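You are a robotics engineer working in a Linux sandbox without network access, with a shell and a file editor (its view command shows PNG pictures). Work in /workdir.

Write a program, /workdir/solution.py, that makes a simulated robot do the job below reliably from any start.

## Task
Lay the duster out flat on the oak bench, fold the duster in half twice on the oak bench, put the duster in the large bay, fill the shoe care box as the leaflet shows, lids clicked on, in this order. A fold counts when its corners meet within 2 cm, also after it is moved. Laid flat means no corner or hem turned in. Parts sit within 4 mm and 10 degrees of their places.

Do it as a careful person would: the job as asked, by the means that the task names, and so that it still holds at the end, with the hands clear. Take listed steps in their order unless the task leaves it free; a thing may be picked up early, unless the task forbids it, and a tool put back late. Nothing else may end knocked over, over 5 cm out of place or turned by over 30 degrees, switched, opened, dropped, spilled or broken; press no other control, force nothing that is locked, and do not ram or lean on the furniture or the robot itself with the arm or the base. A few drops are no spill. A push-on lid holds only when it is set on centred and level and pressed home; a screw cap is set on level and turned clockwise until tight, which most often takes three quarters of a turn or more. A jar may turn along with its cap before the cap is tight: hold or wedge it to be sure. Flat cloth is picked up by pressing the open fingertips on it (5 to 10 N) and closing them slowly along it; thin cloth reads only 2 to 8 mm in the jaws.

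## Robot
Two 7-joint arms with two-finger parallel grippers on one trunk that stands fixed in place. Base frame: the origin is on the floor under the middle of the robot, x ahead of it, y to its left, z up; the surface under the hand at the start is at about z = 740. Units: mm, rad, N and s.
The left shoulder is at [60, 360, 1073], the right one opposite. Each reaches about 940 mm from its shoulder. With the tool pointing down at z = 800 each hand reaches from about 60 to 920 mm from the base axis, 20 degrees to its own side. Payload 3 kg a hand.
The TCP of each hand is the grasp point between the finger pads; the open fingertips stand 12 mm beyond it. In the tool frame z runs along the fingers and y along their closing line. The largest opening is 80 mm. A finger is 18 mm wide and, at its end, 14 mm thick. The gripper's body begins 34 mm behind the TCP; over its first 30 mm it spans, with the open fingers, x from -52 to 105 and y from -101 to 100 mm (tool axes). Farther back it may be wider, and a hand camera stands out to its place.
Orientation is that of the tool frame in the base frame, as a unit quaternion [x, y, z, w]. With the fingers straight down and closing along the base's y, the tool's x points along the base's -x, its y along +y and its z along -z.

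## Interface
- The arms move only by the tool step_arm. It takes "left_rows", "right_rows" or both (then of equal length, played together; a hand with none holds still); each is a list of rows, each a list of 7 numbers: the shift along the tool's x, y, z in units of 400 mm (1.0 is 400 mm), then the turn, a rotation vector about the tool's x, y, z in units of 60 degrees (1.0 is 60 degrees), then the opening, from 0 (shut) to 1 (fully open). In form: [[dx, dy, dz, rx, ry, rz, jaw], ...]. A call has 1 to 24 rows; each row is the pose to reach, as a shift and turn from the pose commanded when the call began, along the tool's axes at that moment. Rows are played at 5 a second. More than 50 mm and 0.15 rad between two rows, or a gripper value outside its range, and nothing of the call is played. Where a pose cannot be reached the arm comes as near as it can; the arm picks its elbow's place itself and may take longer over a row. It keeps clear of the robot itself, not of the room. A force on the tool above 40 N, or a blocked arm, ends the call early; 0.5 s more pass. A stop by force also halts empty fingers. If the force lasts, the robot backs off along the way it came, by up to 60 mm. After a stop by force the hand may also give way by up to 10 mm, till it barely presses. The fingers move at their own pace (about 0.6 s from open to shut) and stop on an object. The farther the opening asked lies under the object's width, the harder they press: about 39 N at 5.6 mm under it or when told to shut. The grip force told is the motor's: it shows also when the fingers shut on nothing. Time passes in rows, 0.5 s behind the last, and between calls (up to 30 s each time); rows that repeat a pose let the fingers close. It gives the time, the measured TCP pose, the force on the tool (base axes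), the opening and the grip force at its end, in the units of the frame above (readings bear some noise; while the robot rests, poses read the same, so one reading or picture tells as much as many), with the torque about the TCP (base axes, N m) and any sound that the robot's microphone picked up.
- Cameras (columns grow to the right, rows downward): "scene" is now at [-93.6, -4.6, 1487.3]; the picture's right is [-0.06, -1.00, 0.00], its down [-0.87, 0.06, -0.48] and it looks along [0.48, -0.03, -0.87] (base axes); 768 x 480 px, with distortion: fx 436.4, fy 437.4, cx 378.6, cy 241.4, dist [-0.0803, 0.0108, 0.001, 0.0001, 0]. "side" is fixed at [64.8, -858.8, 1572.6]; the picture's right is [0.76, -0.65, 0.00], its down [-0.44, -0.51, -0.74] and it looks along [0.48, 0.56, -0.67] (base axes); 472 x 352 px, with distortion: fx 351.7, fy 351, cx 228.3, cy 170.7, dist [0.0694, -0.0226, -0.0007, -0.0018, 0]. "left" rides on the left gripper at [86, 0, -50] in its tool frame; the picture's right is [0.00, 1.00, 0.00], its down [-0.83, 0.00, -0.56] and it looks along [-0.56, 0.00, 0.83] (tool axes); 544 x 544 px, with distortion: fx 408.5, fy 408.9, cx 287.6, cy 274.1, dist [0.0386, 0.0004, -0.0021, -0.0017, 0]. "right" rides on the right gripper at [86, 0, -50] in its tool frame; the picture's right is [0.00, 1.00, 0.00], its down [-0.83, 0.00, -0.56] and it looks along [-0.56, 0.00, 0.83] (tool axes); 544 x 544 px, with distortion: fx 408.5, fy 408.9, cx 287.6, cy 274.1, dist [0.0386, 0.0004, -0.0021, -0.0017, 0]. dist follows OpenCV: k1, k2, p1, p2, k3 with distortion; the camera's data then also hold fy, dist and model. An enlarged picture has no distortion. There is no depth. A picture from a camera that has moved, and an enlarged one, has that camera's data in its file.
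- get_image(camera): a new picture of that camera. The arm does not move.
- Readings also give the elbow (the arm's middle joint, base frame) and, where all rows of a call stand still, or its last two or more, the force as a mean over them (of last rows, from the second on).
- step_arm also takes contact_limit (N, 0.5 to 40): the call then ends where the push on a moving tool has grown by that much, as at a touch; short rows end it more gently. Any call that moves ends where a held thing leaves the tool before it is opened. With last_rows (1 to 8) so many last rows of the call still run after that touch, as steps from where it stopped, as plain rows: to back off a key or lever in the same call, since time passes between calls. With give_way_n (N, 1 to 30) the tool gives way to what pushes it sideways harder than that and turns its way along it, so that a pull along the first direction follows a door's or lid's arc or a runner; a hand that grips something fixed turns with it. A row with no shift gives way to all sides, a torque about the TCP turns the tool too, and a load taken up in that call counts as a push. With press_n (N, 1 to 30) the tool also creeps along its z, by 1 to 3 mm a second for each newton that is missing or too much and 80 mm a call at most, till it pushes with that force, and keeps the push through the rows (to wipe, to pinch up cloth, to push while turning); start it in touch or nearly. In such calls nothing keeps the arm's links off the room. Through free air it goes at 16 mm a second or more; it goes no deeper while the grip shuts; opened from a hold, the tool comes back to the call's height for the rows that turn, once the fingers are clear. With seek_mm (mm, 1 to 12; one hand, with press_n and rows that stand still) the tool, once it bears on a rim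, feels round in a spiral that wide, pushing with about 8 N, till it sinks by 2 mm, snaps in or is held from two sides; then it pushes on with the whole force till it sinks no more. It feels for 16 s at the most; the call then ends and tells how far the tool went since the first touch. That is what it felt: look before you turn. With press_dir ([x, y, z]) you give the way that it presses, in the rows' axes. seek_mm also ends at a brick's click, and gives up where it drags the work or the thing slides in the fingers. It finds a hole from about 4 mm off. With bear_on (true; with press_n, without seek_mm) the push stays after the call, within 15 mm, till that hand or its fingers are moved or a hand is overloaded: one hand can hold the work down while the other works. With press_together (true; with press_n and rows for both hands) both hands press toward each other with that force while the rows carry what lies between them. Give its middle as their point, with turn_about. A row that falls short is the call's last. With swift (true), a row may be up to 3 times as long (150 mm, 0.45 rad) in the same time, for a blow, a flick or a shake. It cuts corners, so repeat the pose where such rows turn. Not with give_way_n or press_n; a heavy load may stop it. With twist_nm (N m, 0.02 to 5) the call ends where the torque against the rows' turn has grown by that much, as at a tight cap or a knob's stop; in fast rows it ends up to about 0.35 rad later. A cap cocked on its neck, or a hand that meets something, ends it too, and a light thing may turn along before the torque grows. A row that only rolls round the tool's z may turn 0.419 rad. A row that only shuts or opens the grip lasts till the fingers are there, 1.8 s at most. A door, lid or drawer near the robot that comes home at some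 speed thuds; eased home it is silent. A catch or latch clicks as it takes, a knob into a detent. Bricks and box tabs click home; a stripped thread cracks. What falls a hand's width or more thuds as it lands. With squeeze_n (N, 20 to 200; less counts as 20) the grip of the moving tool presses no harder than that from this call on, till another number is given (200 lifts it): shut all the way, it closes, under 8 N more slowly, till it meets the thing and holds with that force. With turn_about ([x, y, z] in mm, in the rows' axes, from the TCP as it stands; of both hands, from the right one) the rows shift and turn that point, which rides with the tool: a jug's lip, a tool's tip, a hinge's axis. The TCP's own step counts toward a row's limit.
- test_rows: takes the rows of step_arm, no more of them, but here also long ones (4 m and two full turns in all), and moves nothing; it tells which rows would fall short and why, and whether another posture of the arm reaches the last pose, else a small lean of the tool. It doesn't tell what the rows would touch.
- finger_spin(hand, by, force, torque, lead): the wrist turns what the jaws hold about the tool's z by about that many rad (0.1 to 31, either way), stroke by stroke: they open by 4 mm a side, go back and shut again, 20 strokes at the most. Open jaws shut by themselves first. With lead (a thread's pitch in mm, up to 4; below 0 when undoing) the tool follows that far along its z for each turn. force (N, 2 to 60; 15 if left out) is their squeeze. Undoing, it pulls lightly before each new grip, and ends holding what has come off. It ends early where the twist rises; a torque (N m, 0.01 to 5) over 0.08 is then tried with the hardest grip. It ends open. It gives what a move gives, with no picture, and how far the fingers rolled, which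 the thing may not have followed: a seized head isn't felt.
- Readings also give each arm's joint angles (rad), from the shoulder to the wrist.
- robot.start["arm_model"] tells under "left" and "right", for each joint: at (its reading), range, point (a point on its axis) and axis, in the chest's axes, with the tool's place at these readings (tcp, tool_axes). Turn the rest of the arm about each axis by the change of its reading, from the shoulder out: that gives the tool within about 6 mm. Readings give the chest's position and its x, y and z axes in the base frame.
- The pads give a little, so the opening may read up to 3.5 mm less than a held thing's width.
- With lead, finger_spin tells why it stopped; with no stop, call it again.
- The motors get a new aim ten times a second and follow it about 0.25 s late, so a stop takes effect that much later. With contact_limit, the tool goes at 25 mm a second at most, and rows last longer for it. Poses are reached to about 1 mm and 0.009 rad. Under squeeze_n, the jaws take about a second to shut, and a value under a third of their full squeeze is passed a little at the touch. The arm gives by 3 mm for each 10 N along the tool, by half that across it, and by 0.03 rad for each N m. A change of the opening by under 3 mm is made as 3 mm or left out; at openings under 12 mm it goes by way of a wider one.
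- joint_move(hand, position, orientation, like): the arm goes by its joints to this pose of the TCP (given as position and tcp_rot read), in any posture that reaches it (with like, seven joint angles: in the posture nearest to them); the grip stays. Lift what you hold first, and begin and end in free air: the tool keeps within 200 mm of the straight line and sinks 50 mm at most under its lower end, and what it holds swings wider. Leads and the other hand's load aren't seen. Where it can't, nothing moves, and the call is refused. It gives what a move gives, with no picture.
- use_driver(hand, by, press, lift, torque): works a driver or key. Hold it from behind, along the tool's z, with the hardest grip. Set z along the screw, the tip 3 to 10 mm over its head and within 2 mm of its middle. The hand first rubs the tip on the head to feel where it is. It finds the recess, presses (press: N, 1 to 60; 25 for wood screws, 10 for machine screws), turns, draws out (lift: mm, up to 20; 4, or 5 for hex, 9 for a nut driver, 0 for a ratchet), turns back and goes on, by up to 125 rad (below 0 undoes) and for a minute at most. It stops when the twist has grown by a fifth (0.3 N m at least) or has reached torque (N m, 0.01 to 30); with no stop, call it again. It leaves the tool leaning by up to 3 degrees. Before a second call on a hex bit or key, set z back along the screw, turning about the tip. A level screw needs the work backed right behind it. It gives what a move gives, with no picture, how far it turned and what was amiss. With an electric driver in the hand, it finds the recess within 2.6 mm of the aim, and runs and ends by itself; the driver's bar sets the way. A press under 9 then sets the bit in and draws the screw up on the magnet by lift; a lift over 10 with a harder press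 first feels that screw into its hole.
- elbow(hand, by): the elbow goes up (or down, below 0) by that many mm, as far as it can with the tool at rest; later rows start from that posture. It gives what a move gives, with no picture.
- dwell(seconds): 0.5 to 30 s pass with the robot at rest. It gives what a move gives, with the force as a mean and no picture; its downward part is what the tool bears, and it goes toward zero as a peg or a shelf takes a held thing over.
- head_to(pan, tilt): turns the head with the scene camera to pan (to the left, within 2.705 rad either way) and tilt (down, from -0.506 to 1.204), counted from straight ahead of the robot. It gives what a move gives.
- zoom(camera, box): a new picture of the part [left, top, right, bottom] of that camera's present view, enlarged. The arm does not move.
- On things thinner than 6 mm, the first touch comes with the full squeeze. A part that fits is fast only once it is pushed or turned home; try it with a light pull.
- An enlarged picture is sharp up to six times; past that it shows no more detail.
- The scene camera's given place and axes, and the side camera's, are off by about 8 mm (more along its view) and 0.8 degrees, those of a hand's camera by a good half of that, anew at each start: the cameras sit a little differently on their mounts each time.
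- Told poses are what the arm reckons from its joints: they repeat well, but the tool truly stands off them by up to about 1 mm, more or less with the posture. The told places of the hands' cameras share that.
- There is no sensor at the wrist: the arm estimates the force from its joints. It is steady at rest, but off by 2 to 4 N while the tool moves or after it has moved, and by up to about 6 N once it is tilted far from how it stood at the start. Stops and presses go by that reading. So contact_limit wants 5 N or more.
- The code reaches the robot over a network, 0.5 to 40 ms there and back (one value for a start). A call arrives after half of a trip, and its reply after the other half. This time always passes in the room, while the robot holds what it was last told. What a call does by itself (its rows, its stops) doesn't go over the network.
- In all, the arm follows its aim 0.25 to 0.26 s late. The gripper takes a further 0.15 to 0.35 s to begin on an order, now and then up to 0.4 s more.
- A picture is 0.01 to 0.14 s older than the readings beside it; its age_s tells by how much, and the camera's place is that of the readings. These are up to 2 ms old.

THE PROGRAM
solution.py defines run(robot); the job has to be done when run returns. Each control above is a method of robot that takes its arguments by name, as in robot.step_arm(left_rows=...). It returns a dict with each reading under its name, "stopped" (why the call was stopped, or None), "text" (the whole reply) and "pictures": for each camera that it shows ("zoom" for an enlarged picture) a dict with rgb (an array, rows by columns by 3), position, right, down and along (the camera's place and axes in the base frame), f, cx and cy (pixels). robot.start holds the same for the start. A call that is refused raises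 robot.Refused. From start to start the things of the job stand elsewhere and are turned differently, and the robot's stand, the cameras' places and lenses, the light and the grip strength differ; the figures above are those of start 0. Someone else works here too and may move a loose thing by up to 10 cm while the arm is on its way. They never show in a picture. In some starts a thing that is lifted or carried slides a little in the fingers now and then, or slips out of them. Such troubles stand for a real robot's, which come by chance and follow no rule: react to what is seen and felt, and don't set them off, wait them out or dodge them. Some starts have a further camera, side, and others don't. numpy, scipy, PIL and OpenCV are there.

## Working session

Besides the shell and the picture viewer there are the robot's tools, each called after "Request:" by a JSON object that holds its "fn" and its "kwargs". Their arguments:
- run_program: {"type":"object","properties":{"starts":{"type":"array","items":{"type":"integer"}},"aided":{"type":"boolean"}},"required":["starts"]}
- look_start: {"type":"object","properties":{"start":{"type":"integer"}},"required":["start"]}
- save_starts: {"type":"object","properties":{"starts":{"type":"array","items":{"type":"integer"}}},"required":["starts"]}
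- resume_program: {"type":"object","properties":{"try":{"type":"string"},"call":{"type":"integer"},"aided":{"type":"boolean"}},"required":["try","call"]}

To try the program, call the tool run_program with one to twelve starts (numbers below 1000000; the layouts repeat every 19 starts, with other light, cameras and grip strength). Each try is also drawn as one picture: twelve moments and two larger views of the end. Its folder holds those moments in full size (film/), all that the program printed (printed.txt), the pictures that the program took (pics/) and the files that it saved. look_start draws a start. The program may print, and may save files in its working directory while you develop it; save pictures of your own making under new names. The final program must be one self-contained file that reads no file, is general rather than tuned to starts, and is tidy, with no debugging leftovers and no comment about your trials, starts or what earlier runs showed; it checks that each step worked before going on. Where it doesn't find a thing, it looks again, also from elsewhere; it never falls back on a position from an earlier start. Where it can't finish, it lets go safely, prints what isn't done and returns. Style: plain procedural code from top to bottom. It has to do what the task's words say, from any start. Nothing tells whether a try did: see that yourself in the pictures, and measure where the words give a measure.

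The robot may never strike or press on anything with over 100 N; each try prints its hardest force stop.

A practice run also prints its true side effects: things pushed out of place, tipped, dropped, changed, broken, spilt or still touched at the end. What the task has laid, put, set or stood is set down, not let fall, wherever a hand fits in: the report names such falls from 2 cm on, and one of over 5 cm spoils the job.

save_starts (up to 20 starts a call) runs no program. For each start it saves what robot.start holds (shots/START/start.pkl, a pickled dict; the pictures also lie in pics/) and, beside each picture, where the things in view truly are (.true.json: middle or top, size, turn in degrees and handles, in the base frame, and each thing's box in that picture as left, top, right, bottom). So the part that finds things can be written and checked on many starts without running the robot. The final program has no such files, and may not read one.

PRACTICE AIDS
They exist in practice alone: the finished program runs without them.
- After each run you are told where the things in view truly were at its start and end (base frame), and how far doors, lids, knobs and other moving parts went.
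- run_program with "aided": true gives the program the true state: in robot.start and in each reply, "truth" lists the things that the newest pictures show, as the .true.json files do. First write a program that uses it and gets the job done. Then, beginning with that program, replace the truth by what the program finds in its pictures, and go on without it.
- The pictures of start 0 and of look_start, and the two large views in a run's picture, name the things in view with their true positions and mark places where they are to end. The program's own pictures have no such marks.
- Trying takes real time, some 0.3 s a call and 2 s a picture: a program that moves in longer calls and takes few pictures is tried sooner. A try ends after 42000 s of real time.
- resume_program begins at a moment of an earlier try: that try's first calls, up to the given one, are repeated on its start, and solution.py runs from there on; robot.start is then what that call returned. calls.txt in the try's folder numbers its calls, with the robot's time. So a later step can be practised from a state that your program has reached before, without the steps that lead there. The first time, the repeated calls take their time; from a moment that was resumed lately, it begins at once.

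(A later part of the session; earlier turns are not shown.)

```bash
cd /workdir && cat src/c_find.py src/b_see.py
```

```text
# ---------------------------------------------------------------- the things

# The box in its own frame: x runs from the large bay to the trough, z counts from the bench.
WELLS = np.array([[72, y, 16] for y in (66, 0, -66)], float)
HOLES = np.array([[134, y, 36] for y in (83, -83)], float)
TROUGH = np.array([134, 0, 8], float)
BAY = np.array([-62, 0, 8], float)
TRAY_FLOOR = 5
BOX_RIM = frame(-160, 160, -105, 105, 36, 40)
WELL = ring(26.6, 0)
HOLE = np.vstack([ring(16.8, 0), ring(7.4, 0)])

# A part's pose is that of the middle of its top. The fingers open to 'jaw', reach 'depth' down from the top and
# shut on 'width'. 'carried' and 'seated' are the top's height over the bench on its way and in the box.
# A part looks the same after a turn by 'period'. A fallen dauber's pose is that of its head, facing from its stem.
PARTS = {
    'tin': SimpleNamespace(height=21, width=51, jaw=63, depth=10, carried=67, seated=29, period=0,
                           edges=np.vstack([ring(23.3, 0), ring(25.1, 0)])),
    'lid': SimpleNamespace(height=10, width=55, jaw=67, depth=8, carried=64, seated=31.5, period=0,
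                           edges=np.vstack([ring(18.3, 0), ring(21, 0), ring(27.3, 0)])),
    'brush': SimpleNamespace(height=37, width=38, jaw=52, depth=13, carried=83, seated=45, period=180, edges=np.vstack(
        [stroke((-53, y, -3), (53, y, -3), 20) for y in (-18.5, 18.5)]
        + [stroke((x, -13, -3), (x, 13, -3), 12) for x in (-59, 59)])),
    'dauber': SimpleNamespace(height=90, width=26, jaw=42, depth=22, carried=136, seated=98, period=0, edges=np.vstack(
        [ring(13.2, 0)] + [stroke((0, y, -2), (0, y, -10), 4) for y in (-13.3, 13.3)]
        + [stroke((0, y, -21), (0, y, -28), 4) for y in (-13.1, 13.1)]
        + [stroke((0, y, -44), (0, y, -60), 8) for y in (-6.8, 6.8)])),
    'fallen dauber': SimpleNamespace(height=26, width=26, jaw=42, depth=20, carried=72, period=360, edges=np.vstack(
        [stroke((8, y, -13), (-19, y, -14), 8) for y in (-13.4, 13.4)]
        + [stroke((-26, y, -15), (-77, y, -19), 12) for y in (-7.2, 7.2)]
        + [stroke((x, -6, -0.7), (x, 6, -0.7), 4) for x in (10, -9)])),
}


def from_box(points):
    """Points in the box's own frame."""
    return placed(np.reshape(points, (-1, 3)) - now.box[:3], [0, 0, 0, -now.box[3]]).reshape(np.shape(points))


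def home(name):
    """The pose in the box that a part of a kind and a colour is to have."""
    kind, colour = name
    place = TROUGH if kind == 'brush' else (now.holes if kind == 'dauber' else now.wells)[colour]
    return np.r_[placed(at(place, PARTS[kind].seated), now.box)[0], now.box[3] + 90]


def box_marks():
    """The round edges that the box shows as it is filled by now, each with its place in the box."""
    wells = {tuple(p[:2]): (WELL, p) for p in WELLS}
    for kind, colour in now.stowed:
        if kind in ('tin', 'lid'):
            p = now.wells[colour]
            wells[tuple(p[:2])] = (PARTS[kind].edges, at(p, PARTS[kind].seated))
    return list(wells.values()) + [(HOLE, p) for p in HOLES]


def box_edges():
    return np.vstack([model + [*p, 0, 0, 0] for model, p in box_marks()])


def floor_at(p):
    """How high above the bench a part at this place stands."""
    if (np.abs(from_box(p[:3]))[:2] < [160, 105]).all():
        return WELLS[0, 2]
    return TRAY_FLOOR * (cv2.pointPolygonTest(now.tray[:, :2].astype(np.float32), (float(p[0]), float(p[1])), False) > 0)


def at_height(pic, pose, z):
    """The pose at another height that looks the same from the camera."""
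    return np.r_[pose[:3] + (pose[:3] - pic['at']) * (z - pose[2]) / (pose[2] - pic['at'][2]), pose[3]]


def brush_likeness(pic, poses):
    """How much the picture shows a wooden back over black bristles at each pose."""
    back = tones_at(pic, placed(plane(-48, 49, -8, 9, 0, 16).reshape(-1, 3), poses))
    sides = frame(-50, 50, -13, 13, -29, 5)
    points = placed(sides[:, :3], poses)
    shown = np.maximum((placed(np.cross(sides[:, 3:], UP), poses, 0) * (pic['at'] - points)).sum(-1), 0) ** 2
    black = (shown * (tones_at(pic, points)[..., 0] < -1.2)).sum(-1) / (shown.sum(-1) + 1e-6)
    return black * ((back[..., 0] > -0.9) & (back[..., 1] > -0.08)).mean(-1)


def fallen_likeness(pic, poses):
    """How much the picture shows a black or cream head on a wooden stem at each pose."""
    head = tones_at(pic, placed(plane(-4, 7, -6, 7, -1, 4).reshape(-1, 3), poses))
    stem = tones_at(pic, placed(stroke((-24, 0, -8), (-76, 0, -12), 8)[:, :3], poses))
    return (head[..., 1] + 0.5 * head[..., 2] < -0.13).mean(-1) * (stem[..., 1] + 0.5 * stem[..., 2] > -0.05).mean(-1)


def spot(pic, kind, centre, reach, floor):
    """Likely poses of a kind of part that stands on a floor near a place, best first, with their agreement."""
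    part, k = PARTS[kind], pixels_per_mm(pic, centre)
    step = 3.0 if part.period else 2.0
    poses = grid([*centre[:2], BENCH + floor + part.height, 0], [reach, reach, 0, part.period / 2], [step, step, 1, 6])[:, :, 0]
    if kind == 'dauber':
        poses[..., 3] = np.degrees(np.arctan2(poses[..., 1] - pic['at'][1], poses[..., 0] - pic['at'][0]))
    scores = agreement(pic, part.edges[::2], poses, max(1.0, 0.45 * step * k))
    if part.period:
        likely = scores >= np.partition(scores.ravel(), -20000)[-20000]
        scores[likely] *= (brush_likeness if kind == 'brush' else fallen_likeness)(pic, poses[likely])
        scores[~likely] = 0
    best = np.argwhere(scores == ndimage.maximum_filter(scores, (5, 5, 5)))
    fits = [fit(pic, part.edges, poses[tuple(i)], (2, 2, 0, min(4, part.period)))
            for i in sorted(best, key=lambda i: -scores[tuple(i)])[:12] if scores[tuple(i)] >= 0.6 * scores.max()]
    found = []
    for pose, score in sorted(fits, key=lambda f: -f[1]):
        if kind == 'tin' and fit(pic, PARTS['lid'].edges, at_height(pic, pose, pose[2] - 11), (6, 6, 0, 0))[1] > score:
            continue
        if all(apart(pose, other) > 0.8 * part.width for other, _ in found):
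            found.append((pose, score))
    return found


def spot_box(pic, centre, reach):
    """The box's pose, from its three wells and two holes, and its agreement."""
    blur = max(1.0, pixels_per_mm(pic, centre))
    places = grid([*centre[:2], BENCH, 0], [reach, reach, 0, 0], [2, 2, 1, 1])[:, :, 0, 0]
    maps = [(agreement(pic, model[::len(model) // 32], places + [0, 0, p[2], 0], blur).astype(np.float32), p)
            for model, p in box_marks()]
    best = (-np.inf, None)
    for yaw in range(-180, 180, 2):
        total = 0
        for scores, p in maps:
            dx, dy, _ = placed(p - WELLS[1], [0, 0, 0, yaw])[0] / 2
            total = total + cv2.warpAffine(scores, np.float32([[1, 0, -dy], [0, 1, -dx]]), scores.shape[::-1])
        if total.max() > best[0]:
            best = (total.max(), np.r_[places.reshape(-1, 4)[total.argmax(), :3] - WELLS[1, 0] * unit(yaw), yaw])
    return fit(pic, box_edges(), best[1], (5, 5, 0, 2))


def find_box():
    """Notes anew where the box stands, unless that is where it stood."""
    for pic in views(now.box, 260):
        box, score = fit(pic, box_edges(), now.box, (4, 4, 0, 2))
        if score < 0.5:
            note_keep('b', pic)
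            box, score = max((box, score), spot_box(pic, now.box, 220), key=lambda found: found[1])
        if score < 0.55 or apart(box, now.box) > 2: note('box?', box - now.box, score)
        if score > 0.35:
            now.box = box if apart(box, now.box) > 3 or abs(box[3] - now.box[3]) > 1.5 else now.box
            return
    raise Stuck('the box is not in sight')


def shade(pic, pose, radius):
    """The tones of a round patch of a thing's top."""
    return np.median(tones_at(pic, placed(np.vstack([ring(radius, 0), ring(radius / 2, 0)])[:, :3], pose)), axis=0)


def colour_names(shades):
    """Names for two or three things of one kind, of which one is black, one cream and the third brown."""
    order = list(range(len(shades)))
    names = {order.pop(int(np.argmax([s[1] for s in shades]))): 'brown'} if len(shades) == 3 else {}
    names.update(zip(sorted(order, key=lambda i: shades[i][0]), ('black', 'cream')))
    return [names[i] for i in range(len(shades))]


def colour_of(pic, kind, pose):
    bright, red, yellow = shade(pic, pose, 0.3 * PARTS[kind].width)
    return 'brown' if kind == 'brush' or red + 0.5 * yellow > -0.13 else 'cream' if bright > 0.22 else 'black'


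def largest_patch(mask):
    labels, count = ndimage.label(mask)
    return labels == 1 + np.bincount(labels.ravel(), minlength=count + 2)[1:].argmax()


def find_tray():
    """Points along the rim of the green tray."""
    points = plane(300, 950, -50, 750, BENCH + 10, 2)
    bright, red, yellow = np.moveaxis(ndimage.median_filter(tones_at(now.view, points), (3, 3, 1)), -1, 0)
    green = largest_patch(ndimage.binary_opening((red < -0.15) & (yellow - red > 0.08) & (bright > -1.2)))
    if green.sum() < 4000:
        raise Stuck('the tray is not in sight')
    (x, y), (a, b), yaw = cv2.minAreaRect(points[green][:, :2].astype(np.float32))
    return placed(frame(2 - a / 2, a / 2 - 2, 2 - b / 2, b / 2 - 2, 12, 50)[:, :3], [x, y, BENCH, yaw])


def find_edge():
    """How far ahead the bench begins: where the oak ends on the way from the tray to the robot."""
    points = plane(120, now.tray[:, 0].mean(), -220, 160, BENCH, 2)
    bright, red, yellow = np.moveaxis(tones_at(now.view, points), -1, 0)
    oak = ((bright > -0.45) & (red > -0.1) & (yellow > -0.2)).mean(1)
    rise = np.convolve(oak, np.r_[np.ones(5), -np.ones(5)] / 5, 'valid')
    edges = np.flatnonzero((rise > 0.5) & (rise == ndimage.maximum_filter1d(rise, 11)))
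    if not len(edges):
        raise Stuck("the bench's edge is not in sight")
    return points[edges[-1] + 5, 0, 0]


def find_leaflet():
    """The front of the white leaflet's foot, half way along it."""
    points = plane(now.edge + 280, now.edge + 700, -560, 460, BENCH, 2)
    bright, red, yellow = np.moveaxis(ndimage.median_filter(tones_at(now.view, points), (3, 3, 1)), -1, 0)
    white = (bright > -0.7) & (red + yellow < -0.2) & (yellow - red < 0.04)
    white = largest_patch(ndimage.binary_opening(ndimage.binary_closing(white, iterations=2), iterations=3))
    columns = np.flatnonzero(white.sum(0) > 10)
    if len(columns) < 100:
        raise Stuck('the leaflet is not in sight')
    foot = points[white.argmax(0)[columns], columns]
    return np.array([np.percentile(foot[:, 0], 10) - 2, foot[:, 1].mean(), BENCH])


def solve_mount(pics, marks, seen, loose):
    """The camera's mount, and the marks' places (trusted to 'loose' mm), that best explain where they were seen."""
    def misses(x):
        moved = marks + x[6:].reshape(-1, 3)
        cameras = [aligned(pic, x[:6]) for pic in pics]
        errors = [(project(cameras[i], moved[j]) - uv) / pixels_per_mm(cameras[i], moved[j]) for i, j, uv in seen]
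        return np.r_[np.ravel(errors) / 0.2, x[:3] / 8, x[3:6] / 0.015, (moved - marks).ravel() / np.tile([loose, loose, 0.3], len(marks))]

    scale = np.r_[1, 1, 1, 0.003, 0.003, 0.003, np.ones(marks.size)]
    result = least_squares(misses, np.zeros(6 + marks.size), loss='soft_l1', x_scale=scale)
    note('mount', result.x[:3], np.degrees(result.x[3:6]) * 10, len(seen), 'err', 20 * np.abs(result.fun[:2 * len(seen)]).mean())
    return result.x[:6], marks + result.x[6:].reshape(-1, 3)


def sightings(pics, marks, models, reach):
    """(picture, mark, pixel) for each round mark that a picture shows near where it is expected."""
    seen = []
    for i, pic in enumerate(pics):
        for j, (mark, model) in enumerate(zip(marks, models)):
            if in_view(pic, model[:, :3] + mark).mean() > 0.8:
                pose, score = fit(pic, model, np.r_[mark, 0], (reach, reach, 0, 0))
                if score > 0.5:
                    seen.append((i, j, project(pic, pose[:3])))
    return seen


def calibrate(hand, pics, marks, models):
    """Sets a hand camera's mount from its views of round marks, and gives the marks' true places."""
    shifts = grid([0, 0, 0, 0], [50, 50, 0, 0], [2, 2, 1, 1]).reshape(-1, 4)
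    whole = np.vstack([model[::2] + [*mark, 0, 0, 0] for mark, model in zip(marks, models)])
    marks = marks + shifts[agreement(pics[0], whole, shifts, 2.0).argmax(), :3]
    for reach in (16, 2):
        seen = sightings([aligned(pic, now.mount[hand]) for pic in pics], marks, models, reach)
        if len({i for i, _, _ in seen}) < 3 or len(seen) < 10:
            raise Stuck('the %s camera does not show enough to be calibrated' % hand)
        now.mount[hand], marks = solve_mount(pics, marks, seen, 10)
    return marks


def find_parts(pic, kind, count, centre):
    found = spot(pic, kind, centre, 190, TRAY_FLOOR)
    note('spot', kind, [int(100 * s) for _, s in found[:count + 1]])
    if len(found) < count or found[count - 1][1] < 0.35:
        raise Stuck('not every %s is in sight' % kind)
    return [pose for pose, _ in found[:count]]


def look_at_bench():
    """Notes anew where the tray, the leaflet and the box stand."""
    now.view = picture('scene')
    now.tray, now.leaflet = find_tray(), find_leaflet()
    find_box()


def find_part(name):
    """Looks all round the place where a part was last; a dauber may be found standing or fallen."""
    colour, last = name[1], now.parts.pop(name)
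    kinds = ('dauber', 'fallen dauber') if 'dauber' in name[0] else name[:1]
    for pic in views(last, 210):
        found = [(score, kind, pose) for kind in kinds for pose, score in spot(pic, kind, last, 150, floor_at(last))
                 if score > (0.3 if kind == 'fallen dauber' else 0.47) and colour_of(pic, kind, pose) == colour]
        note('search', name, last, found, [truth(kind, pose) for _, kind, pose in found[:1]])
        note_keep('p', dict(pic, last=last, colour=colour))
        if found:
            _, kind, pose = max(found, key=lambda one: one[0])
            now.parts[kind, colour] = at_height(pic, pose, BENCH + floor_at(pose) + PARTS[kind].height)
            return
    raise Stuck('the %s %s is not in sight' % name[::-1])


def look_around():
    """Notes anew where everything stands that someone may have moved."""
    park(*HANDS)
    look_at_bench()
    pic = close_up(now.tray.mean(0), 200)
    for name, pose in list(now.parts.items()):
        pose, score = fit(pic, PARTS[name[0]].edges, pose, (2, 2, 0, 0))
        if score < 0.47 or colour_of(pic, name[0], pose) != name[1]:
            note('doubt', name, score, shade(pic, pose, 10))
            find_part(name)


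def survey(pan, tilt):
    """Calibrates the three cameras on the tins, the lids and the box, and notes where everything stands."""
    park(*HANDS)
    now.reading = now.robot.head_to(pan=pan, tilt=tilt)
    now.view = picture('scene')
    centre = find_tray().mean(0)
    views = [close_up(centre, 200), close_up([600, -370], 300)]
    rounds = find_parts(views[0], 'tin', 3, centre) + find_parts(views[0], 'lid', 3, centre)
    box, score = spot_box(views[1], [650, -370, BENCH], 260)
    note('box', box, score)
    if score < 0.35:
        raise Stuck('the box is not in sight')
    marks = {'left': np.array(rounds)[:, :3], 'right': placed(np.vstack([WELLS, HOLES]), box)}
    models = {'left': [PARTS['tin'].edges] * 3 + [PARTS['lid'].edges] * 3, 'right': [WELL] * 3 + [HOLE] * 2}
    rough = np.vstack([marks[hand] for hand in HANDS])

    # Turning each hand about its own upright axis, at two heights, shows where that axis lies in its pictures.
    pics = {hand: [] for hand in HANDS}
    for height, heading in ((270, 0), (270, -75), (145, -75), (145, 0), (145, 75), (270, 75)):
        over = {'left': marks['left'].mean(0), 'right': marks['right'][1]}
        travel({hand: [(at(over[hand], BENCH + height), facing(heading), 80)] for hand in HANDS})
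        for hand in HANDS:
            pics[hand].append(picture(hand))
    for hand in HANDS:
        marks[hand] = calibrate(hand, pics[hand], marks[hand], models[hand])
    park(*HANDS)
    seen = [(int(j >= 6), j, project(views[int(j >= 6)], mark)) for j, mark in enumerate(rough)]
    seen[6:] = [(1, 6 + j, uv) for _, j, uv in sightings(views[1:], rough[6:], models['right'], 2)]
    now.mount['scene'], _ = solve_mount(views, np.vstack([marks[hand] for hand in HANDS]), seen, 0.7)

    now.view = picture('scene')
    now.tray = find_tray()
    now.edge = find_edge()
    now.leaflet = find_leaflet()
    now.duster = np.array([now.edge + 200, now.leaflet[1], BENCH])
    shades = {hand: [] for hand in HANDS}
    for hand in HANDS:
        for j, mark in enumerate(marks[hand]):
            looks = [aligned(pic, now.mount[hand]) for pic in pics[hand][:2] + pics[hand][-1:]]
            shades[hand].append(min((shade(pic, np.r_[mark, 0], 14) for pic in looks if in_view(pic, mark, 30)),
                                    key=lambda s: s[0]))
    yaw = bearing(marks['right'][3] - marks['right'][4]) - 90
    now.box = np.r_[at(marks['right'].mean(0) - placed(np.vstack([WELLS, HOLES]), [0, 0, 0, yaw]).mean(0), BENCH), yaw]
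    now.wells = dict(zip(colour_names(shades['right'][:3]), WELLS))
    now.holes = dict(zip(colour_names(shades['right'][3:]), HOLES))
    now.parts = {}
    for kind, some in (('tin', slice(0, 3)), ('lid', slice(3, 6))):
        for colour, mark in zip(colour_names(shades['left'][some]), marks['left'][some]):
            now.parts[kind, colour] = np.r_[mark, 0]
    view = close_up(now.tray.mean(0), 200)
    now.parts['brush', 'brown'] = find_parts(view, 'brush', 1, now.tray.mean(0))[0]
    daubers = find_parts(view, 'dauber', 2, now.tray.mean(0))
    for colour, pose in zip(colour_names([shade(view, pose, 9) for pose in daubers]), daubers):
        now.parts['dauber', colour] = pose
    note('found', now.box, list(now.wells), list(now.holes), {k: v.round(1).tolist() for k, v in now.parts.items()})


# ---------------------------------------------------------------- pictures and edge models

def aligned(pic, mount):
    """A picture with its camera's place corrected by a shift and a turn along the camera's own axes."""
    axes = np.array([pic['right'], pic['down'], pic['along']], float).T
    return dict(pic, at=pic['position'] + axes @ mount[:3], axes=axes @ Rot.from_rotvec(mount[3:]).as_matrix())


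def picture(camera):
    return aligned(now.robot.get_image(camera=camera)['pictures'][camera], now.mount[camera])


def close_up(centre, radius):
    """The head camera's enlarged view of a round patch of the bench."""
    height, width = now.view['rgb'].shape[:2]
    uv = project(now.view, np.vstack([ring(radius, BENCH + z, *centre[:2])[:, :3] for z in (0, 60)]))
    size = np.array([width, height])
    half = size * min(0.5, (np.ptp(uv, axis=0) / size).max() / 2)
    middle = np.clip((uv.min(0) + uv.max(0)) / 2, half, size - half)
    reply = now.robot.zoom(camera='scene', box=np.r_[middle - half, middle + half].tolist())
    return aligned(reply['pictures']['zoom'], now.mount['scene'])


def views(centre, radius):
    """Pictures of a patch of the bench: from the head, again with the free hands aside, then from one of them."""
    yield close_up(centre, radius)
    free = [hand for hand in HANDS if now.jaw[hand] > 0]
    park(*free)
    yield close_up(centre, 1.4 * radius)
    hand = min(free, key=lambda hand: apart(SHOULDER[hand], centre))
    travel({hand: [(at(centre, BENCH + 330), facing(0, -25), None)]})
    yield picture(hand)


def project(pic, points):
    c = (np.asarray(points) - pic['at']) @ pic['axes']
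    depth = np.maximum(c[..., 2], 1.0)
    x, y = np.clip(c[..., 0] / depth, -1.5, 1.5), np.clip(c[..., 1] / depth, -1.5, 1.5)
    if 'dist' in pic:
        k1, k2, p1, p2, k3 = pic['dist']
        r2 = x * x + y * y
        k = 1 + r2 * (k1 + r2 * (k2 + r2 * k3))
        x, y = x * k + 2 * p1 * x * y + p2 * (r2 + 2 * x * x), y * k + p1 * (r2 + 2 * y * y) + 2 * p2 * x * y
    return np.stack([pic['f'] * x + pic['cx'], pic.get('fy', pic['f']) * y + pic['cy']], -1)


def sample(image, uv):
    uv = np.asarray(uv, np.float32)
    flat = uv.reshape(-1, 2)
    values = cv2.remap(image, np.pad(flat, ((0, -len(flat) % 1024), (0, 0))).reshape(-1, 1024, 2), None,
                       cv2.INTER_LINEAR)
    return values.reshape(-1, *image.shape[2:])[:len(flat)].reshape(uv.shape[:-1] + image.shape[2:])


def tones(rgb):
    """Brightness, redness and yellowness on a log scale."""
    red, green, blue = np.moveaxis(np.log(rgb.astype(np.float32) + 8), -1, 0)
    return np.stack([green, red - green, green - blue], -1)


def tones_at(pic, points):
    """The tones at points in the room, counted from those of the oak in the same picture."""
    if 'oak' not in pic:
        t = tones(pic['rgb'][::3, ::3]).reshape(-1, 3)
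        oak = ((t > [4.2, 0.02, 0.08]) & (t < [5.5, 0.36, 0.42])).all(1)
        pic['oak'] = np.median(t[oak] if oak.any() else t, axis=0)
    return tones(sample(pic['rgb'], project(pic, points))) - pic['oak']


def plane(x0, x1, y0, y1, z, step):
    """Points of a level plane, in rows of equal x."""
    return np.stack(np.meshgrid(np.arange(x0, x1, step), np.arange(y0, y1, step), [z], indexing='ij'), -1)[:, :, 0]


def in_view(pic, points, margin=0):
    uv = project(pic, points)
    return ((uv >= margin) & (uv < np.array(pic['rgb'].shape[1::-1]) - 1 - margin)).all(-1)


def pixels_per_mm(pic, p):
    return pic['f'] / np.linalg.norm(np.asarray(p)[:3] - pic['at'])


def edge_field(pic, blur):
    """Squared colour gradients of a picture: their mean over all directions, and how they vary with it."""
    blur = round(blur, 1)
    if blur not in pic:
        image = cv2.GaussianBlur(np.log(pic['rgb'].astype(np.float32) + 25), (0, 0), blur)
        gx, gy = (cv2.Sobel(image, -1, i, 1 - i, ksize=1) * blur for i in (1, 0))
        pic[blur] = np.dstack([v.mean(2) / 2 for v in (gx * gx + gy * gy, gx * gx - gy * gy, 2 * gx * gy)])
    return pic[blur]


def ring(radius, z, x=0.0, y=0.0, n=32):
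    """A model's round edge: rows of a point and the edge's direction there."""
    a = np.arange(n) * 2 * np.pi / n
    return np.stack([x + radius * np.cos(a), y + radius * np.sin(a), z + 0 * a, -np.sin(a), np.cos(a), 0 * a], 1)


def stroke(p, q, n):
    """A model's straight edge."""
    p, way = np.array(p, float), np.subtract(q, p)
    return np.array([[*(p + way * (i + 0.5) / n), *(way / np.linalg.norm(way))] for i in range(n)])


def frame(x0, x1, y0, y1, z, n):
    corners = [(x0, y0, z), (x1, y0, z), (x1, y1, z), (x0, y1, z)]
    return np.vstack([stroke(corners[i - 1], corners[i], n) for i in range(4)])


def edge_strength(pic, model, poses, blur):
    """The picture's gradient across and along the model's edges, at each point and for each pose."""
    points = placed(model[:, :3], poses)
    uv = project(pic, points)
    tu, tv = np.moveaxis(project(pic, points + placed(model[:, 3:], poses, 0)) - uv, -1, 0)
    mean, straight, slanted = np.moveaxis(sample(edge_field(pic, blur), uv), -1, 0)
    along = (straight * (tu * tu - tv * tv) + 2 * slanted * tu * tv) / (tu * tu + tv * tv + 1e-9)
    return np.sqrt(np.maximum(mean - along, 0)), np.sqrt(np.maximum(mean + along, 0))


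def agreement(pic, model, poses, blur):
    """For each pose, about the share of the model's edges that the picture shows."""
    flat = np.reshape(poses, (-1, 4))
    scores = []
    for some in np.array_split(flat, len(flat) * len(model) // 100000 + 1):
        across, along = edge_strength(pic, model, some, blur)
        scores.append(((across - along) / (across + along + 0.03)).mean(-1))
    return np.concatenate(scores).reshape(np.shape(poses)[:-1])


def fit(pic, model, pose, reach):
    """The model's best pose within reach of a guess, and its agreement."""
    k = pixels_per_mm(pic, pose)
    steps = np.array([1, 1, 1.5, 57 / np.hypot(model[:, 0], model[:, 1]).max()]) * max(1.0, 1 / k)
    poses = grid(pose, reach, steps).reshape(-1, 4)
    pose = poses[agreement(pic, model, poses, max(1.0, 0.6 * k)).argmax()]
    for _ in range(4):
        poses = grid(pose, steps * np.sign(reach), steps / 2).reshape(-1, 4)
        pose = poses[np.sqrt(edge_strength(pic, model, poses, max(1.0, 0.3 * k))[0]).mean(-1).argmax()]
        steps = steps / 2
    return pose, float(agreement(pic, model, pose, max(1.0, 0.4 * k)))
```

```bash
cd /workdir && cat dev/ml.sh && dev/ml.sh 059 | cut -c1-210
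```

```text
#!/bin/bash
# usage: ml.sh run: second-fold log
for d in $(ls -d /workdir/runs/$1_start* | sort -V); do echo -n "== ${d##*start} "; grep FOLD1 $d/log.txt | tail -1 | cut -d' ' -f3- | sed -E 's/\[74.,7..\].*//' | tr '\n' ' '; grep -E "PRINT|Error|TEXT stopped" $d/log.txt | cut -d' ' -f2- | cut -c1-60 | tr '\n' ';'
sed -n '/ M /,/=====/p' $d/log.txt | grep -vE "TEXT|place|box|untwisted|END|slide from|spine|PRINT|${2:-zzz}" | cut -d' ' -f2- | sed -E 's/pinched \[\[(right|left),\[[^]]*,([0-9.]*)\],([0-9.]*)\]\]/P z\2 o\3/; s/pinched .*\],([0-9.]*)\],.*\],([0-9.]*)\]\]/P \1 \2/; s/(bay .*) z7.*/\1/; s/SPREAD /S/; s/ z74. \[\[/ (/' | cut -c1-110 | uniq | awk '{printf "%s%s", $0, (length($0) > 40 ? "\n  " : "; ")} END {print ""}'; done
== 304 L[-11,14,18] R[-12,3,0] M 0 true-est 4.5; closed1 [T[136,-28,1],3[124,-30,1],2[-136,-8,2],B[-123,1,20]]
  closed2 [T[119,-23,1],3[109,-25,1],2[-117,-17,2],B[-103,-6,19]]
  P 3.6 5.9; hang [T[39,-16,56],3[26,-8,51],2[10,-27,46],B[-2,-10,60]]
  [3.5,5.2]; landed2 [T[116,-12,3],3[116,-6,3],2[114,-24,1],B[95,-27,1]]
  S30/30[[-1,-5,1],[-21,-21,-2],[-2,-18,-2]] (148,163,159,145],6,179]
  S28/28[[-1,-6,1],[-20,-20,-2],[-2,-18,-2]] (144,169,153,145],13,84]
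  P z759.7 o2.0; P z758.1 o2.0; P z756.2 o2.1; bay S26/26[[-12,-12,3],[-15,-21,-2],[-1,-18,-2]]
  
== 305 L[3,6,12] R[-2,-2,1] M 1 true-est 0.59; closed1 [T[132,-23,2],3[130,-21,1],2[-129,-22,1],B[-131,-16,13]]
  closed2 [T[116,-29,2],3[114,-27,1],2[-108,-35,2],B[-111,-29,13]]
  P 7.6 4.8; hang [T[23,-27,45],3[12,-23,43],2[5,-33,44],B[-8,-22,42]]
  [3.9,4.8]; landed2 [T[119,-19,6],3[118,-17,4],2[113,-26,3],B[112,-26,1]]
  S12/11[[0,-2,1],[-6,-9,-4],[-5,-9,-2]] (151,155,159,148],5,181]
  S11/10[[0,-2,1],[-6,-8,-4],[-5,-9,-2]] (149,158,154,150],5,98]
  P z763.6 o2.8; bay S7/6[[0,-1,2],[-2,-4,-3],[-3,-6,-2]]; 
== 306 L[-6,2,11] R[-9,2,0] M 2 true-est 1.7; closed0 [T[144,-22,1],3[136,-26,1],2[-143,-22,3],B[-136,-20,14]]
  closed1 [T[137,-21,1],3[128,-24,1],2[-140,-21,3],B[-133,-19,14]]
  closed2 [T[120,-21,1],3[124,-15,1],2[-127,-29,2],B[-113,-27,15]]
  P 10.4 4.2; hang [T[21,-12,39],3[16,5,27],2[9,-24,23],B[-4,-17,38]]
  [3.4,3.4]; landed2 [T[122,-15,5],3[128,-5,2],2[125,-29,1],B[107,-31,1]]
  S34/34[[-6,-10,4],[-21,-27,-1],[-4,-25,-1]] (150,168,167,147],6,180]
  S34/34[[-6,-9,3],[-22,-26,-1],[-4,-24,-1]] (141,179,157,152],11,82]
  P z760.3 o2.0; P z757.9 o2.0; P z755.7 o2.0; bay S30/30[[-14,-15,3],[-17,-25,-1],[-1,-24,-1]]
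  
== 307 L[8,10,11] R[2,-2,0] PRINT Stopped the folded duster could not be picked up;M 0 true-est 0.25; closed1 [T[131,-21,1],3[132,-18,1],2[-127,-22,2],B[-134,-12,13]]
  closed2 [T[101,-28,3],3[111,-21,1],2[-115,-22,2],B[-118,-15,14]]
  P 3.8 3.8; hang [T[34,-29,60],3[14,-15,40],2[6,-20,40],B[-12,-12,44]]
  [3.5,3.8]; landed2 [T[104,-26,7],3[114,-17,3],2[112,-19,1],B[105,-21,1]]
  S15/15[[-11,-10,4],[-9,-5,-2],[-3,-3,-1]] (155,154,157,148],8,180]
  S15/14[[-11,-9,3],[-9,-5,-2],[-2,-3,-2]] (148,160,161,144],7,75]
  P z760.2 o0.00; P z758.4 o0.00; P z756.4 o0.00; S18/18[[-15,-9,2],[-9,-5,-2],[-3,-2,-1]] (148,160,162,145],6,75]
  
== 308 L[-5,3,12] R[-2,-1,1] M 1 true-est -1.2; closed1 [T[131,-21,2],3[129,-20,1],2[-131,-23,1],B[-126,-21,12]]
  closed2 [T[114,-29,1],3[128,-19,1],2[-124,-28,1],B[-110,-28,14]]
  P 3.5 3.6; hang [T[28,-32,54],3[19,-16,31],2[7,-20,30],B[-10,-16,47]]
  [3.4,3.6]; landed2 [T[112,-32,2],3[127,-20,2],2[121,-28,1],B[103,-34,1]]
  S28/28[[-14,-13,0],[-23,-17,-1],[-5,-8,-1]] (152,148,174,150],9,185]
  S29/29[[-15,-13,0],[-24,-17,-1],[-6,-8,-1]] (148,166,165,151],9,82]
  P z759.8 o2.1; P z757.6 o2.0; P z756.1 o2.0; bay S26/25[[-20,-16,2],[-17,-14,-2],[-3,-7,-2]]
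  
== 309 L[2,5,12] R[0,-3,0]   TEXT stopped in row 4 (left hand): the force on the tool p;M 2 true-est -0.98; closed0 [T[140,-21,1],3[140,-18,1],2[-138,-22,1],B[-138,-16,13]]
  closed1 [T[134,-19,2],3[132,-16,1],2[-134,-19,1],B[-133,-15,13]]
  closed2 [T[119,-30,3],3[125,-20,1],2[-122,-28,1],B[-114,-28,13]]
  P 3.4 3.9; hang [T[30,-32,50],3[20,-14,32],2[10,-18,30],B[-10,-14,46]]
  [3.3,3.8]; landed2 [T[119,-27,3],3[131,-10,2],2[126,-17,1],B[112,-25,1]]
  S24/24[[-12,-17,1],[-19,-15,-1],[-5,-7,-1]] (154,150,171,148],12,181]
  S24/24[[-13,-16,0],[-19,-15,-1],[-5,-6,-1]] (148,163,162,154],10,83]
  P z759.7 o1.9; P z758.8 o1.9; P z756.2 o2.1; bay S29/29[[-19,-22,0],[-17,-14,-2],[-3,-7,-2]]
  
== 310 L[-4,0,12] R[6,-21,0] M 0 true-est -0.53; closed1 [T[126,-26,1],3[131,-6,1],2[-129,-15,2],B[-125,-16,14]]
  closed2 [T[110,-25,1],3[114,-6,1],2[-114,-19,2],B[-96,-26,14]]
  P 3.4 4.4; hang [T[41,-28,66],3[30,-8,54],2[6,-18,50],B[-4,-20,66]]
  [3.2,4.2]; landed2 [T[107,-26,1],3[113,-8,3],2[112,-15,1],B[93,-27,1]]
  S28/28[[-6,-18,-2],[-20,-20,-2],[-1,-7,-2]] (157,147,155,144],7,183]
  S28/28[[-6,-19,-2],[-18,-21,-2],[0,-8,-2]] (148,160,148,159],7,68]
  P z759.4 o2.0; P z757.5 o2.0; P z756.2 o2.0; bay S32/31[[-20,-24,-3],[-15,-18,-3],[0,-7,-3]]
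  
== 311 L[4,9,12] R[0,0,2]   TEXT stopped in row 1 (left hand): the force on the tool p;  TEXT stopped in row 2 (left hand): the arm was blocked (ar;PRINT Stopped the duster slipped or caught;M 1 true-est -0.42;
  closed2 [T[118,-31,1],3[126,-25,1],2[-127,-21,1],B[-131,-12,13]]
  P 3.4 4.2;   miss left [217.9,-1.9,-9.7] 0.71;   miss right [215.2,2.2,-12.1] 0.71; 
== 313 L[-1,4,11] R[-3,-3,1] M 2 true-est 0.61; closed0 [T[142,-26,2],3[139,-23,1],2[-138,-20,1],B[-137,-16,12]]
  closed1 [T[134,-26,2],3[131,-22,1],2[-133,-20,1],B[-131,-16,12]]
  closed2 [T[127,-28,1],3[127,-22,1],2[-125,-24,1],B[-114,-24,14]]
  P 3.2 3.8; hang [T[38,-23,40],3[28,-13,29],2[21,-19,27],B[3,-17,39]]
  [3.2,3.8]; landed2 [T[129,-20,5],3[134,-10,2],2[132,-14,1],B[118,-22,1]]
  S20/20[[-5,-9,3],[-16,-12,-1],[-2,-4,-1]] (155,152,162,149],8,180]
  S20/20[[-6,-10,3],[-16,-12,-1],[-3,-4,-1]] (149,168,151,145],10,69]
  P z761.7 o2.9; bay S9/8[[-3,-7,-1],[-5,-6,-3],[-1,-4,-2]]
  
== 315 L[0,7,1] R[1,-1,2] M 0 true-est -0.28; closed1 [T[130,-24,3],3[131,-24,1],2[-131,-24,3],B[-131,-18,4]]
  closed2 [T[115,-20,3],3[116,-19,1],2[-116,-26,2],B[-116,-19,3]]
  P 3.9 5.1; hang [T[20,-23,54],3[4,-13,45],2[-4,-21,45],B[-6,-17,48]]
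  [3.9,4.7]; landed2 [T[111,-25,7],3[114,-21,3],2[109,-28,2],B[106,-25,1]]
  S9/9[[-3,-3,4],[-8,-4,-2],[-4,-7,-1]] (153,148,158,151],4,182]
  S9/9[[-3,-3,4],[-7,-4,-2],[-4,-7,-1]] (148,154,151,145],6,66]
  P z762.8 o3.1; bay S6/6[[-2,-2,2],[-5,-2,-3],[-3,-5,-2]]
  
== 316 L[6,7,12] R[1,-2,0] M 1 true-est -0.37; closed1 [T[131,-19,1],3[132,-16,1],2[-129,-20,1],B[-134,-13,13]]
  closed2 [T[115,-18,1],3[126,-6,1],2[-127,-26,1],B[-130,-20,14]]
  P 7.0 3.8; hang [T[39,1,49],3[24,19,32],2[8,-19,29],B[-4,-6,31]]
  [3.5,3.8]; landed2 [T[118,-8,5],3[130,9,5],2[128,-23,3],B[120,-24,1]]
  S36/35[[-12,-17,0],[-11,-34,-4],[-3,-32,-2]] (156,166,158,138],14,178]
  S35/35[[-11,-17,0],[-9,-34,-4],[-2,-32,-2]] (145,176,159,151],19,70]
  P z764.7 o2.9; bay S30/30[[-10,-18,0],[9,-27,-4],[13,-27,-1]]
  
== 319 L[6,12,13] R[1,0,2] M 2 true-est 1.4; closed0 [T[138,-22,3],3[139,-22,1],2[-138,-23,1],B[-143,-11,14]]
  closed1 [T[130,-21,3],3[131,-21,1],2[-131,-21,1],B[-136,-10,14]]
  closed2 [T[117,-30,4],3[127,-21,1],2[-126,-24,1],B[-129,-14,15]]
  P 3.2 4.0; hang [T[23,-26,41],3[16,-10,25],2[9,-15,24],B[-7,-8,29]]
  [3.2,3.6]; landed2 [T[123,-24,8],3[130,-14,3],2[129,-15,2],B[121,-19,1]]
  S12/11[[-7,-9,5],[-9,-5,-2],[-1,-1,-1]] (156,155,163,148],8,181]
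  S12/11[[-7,-9,5],[-8,-6,-2],[-1,-2,-1]] (149,161,156,145],12,69]
  P z764.1 o2.8; bay S5/4[[-1,-4,1],[-4,-2,-3],[0,-1,-2]]; 
```

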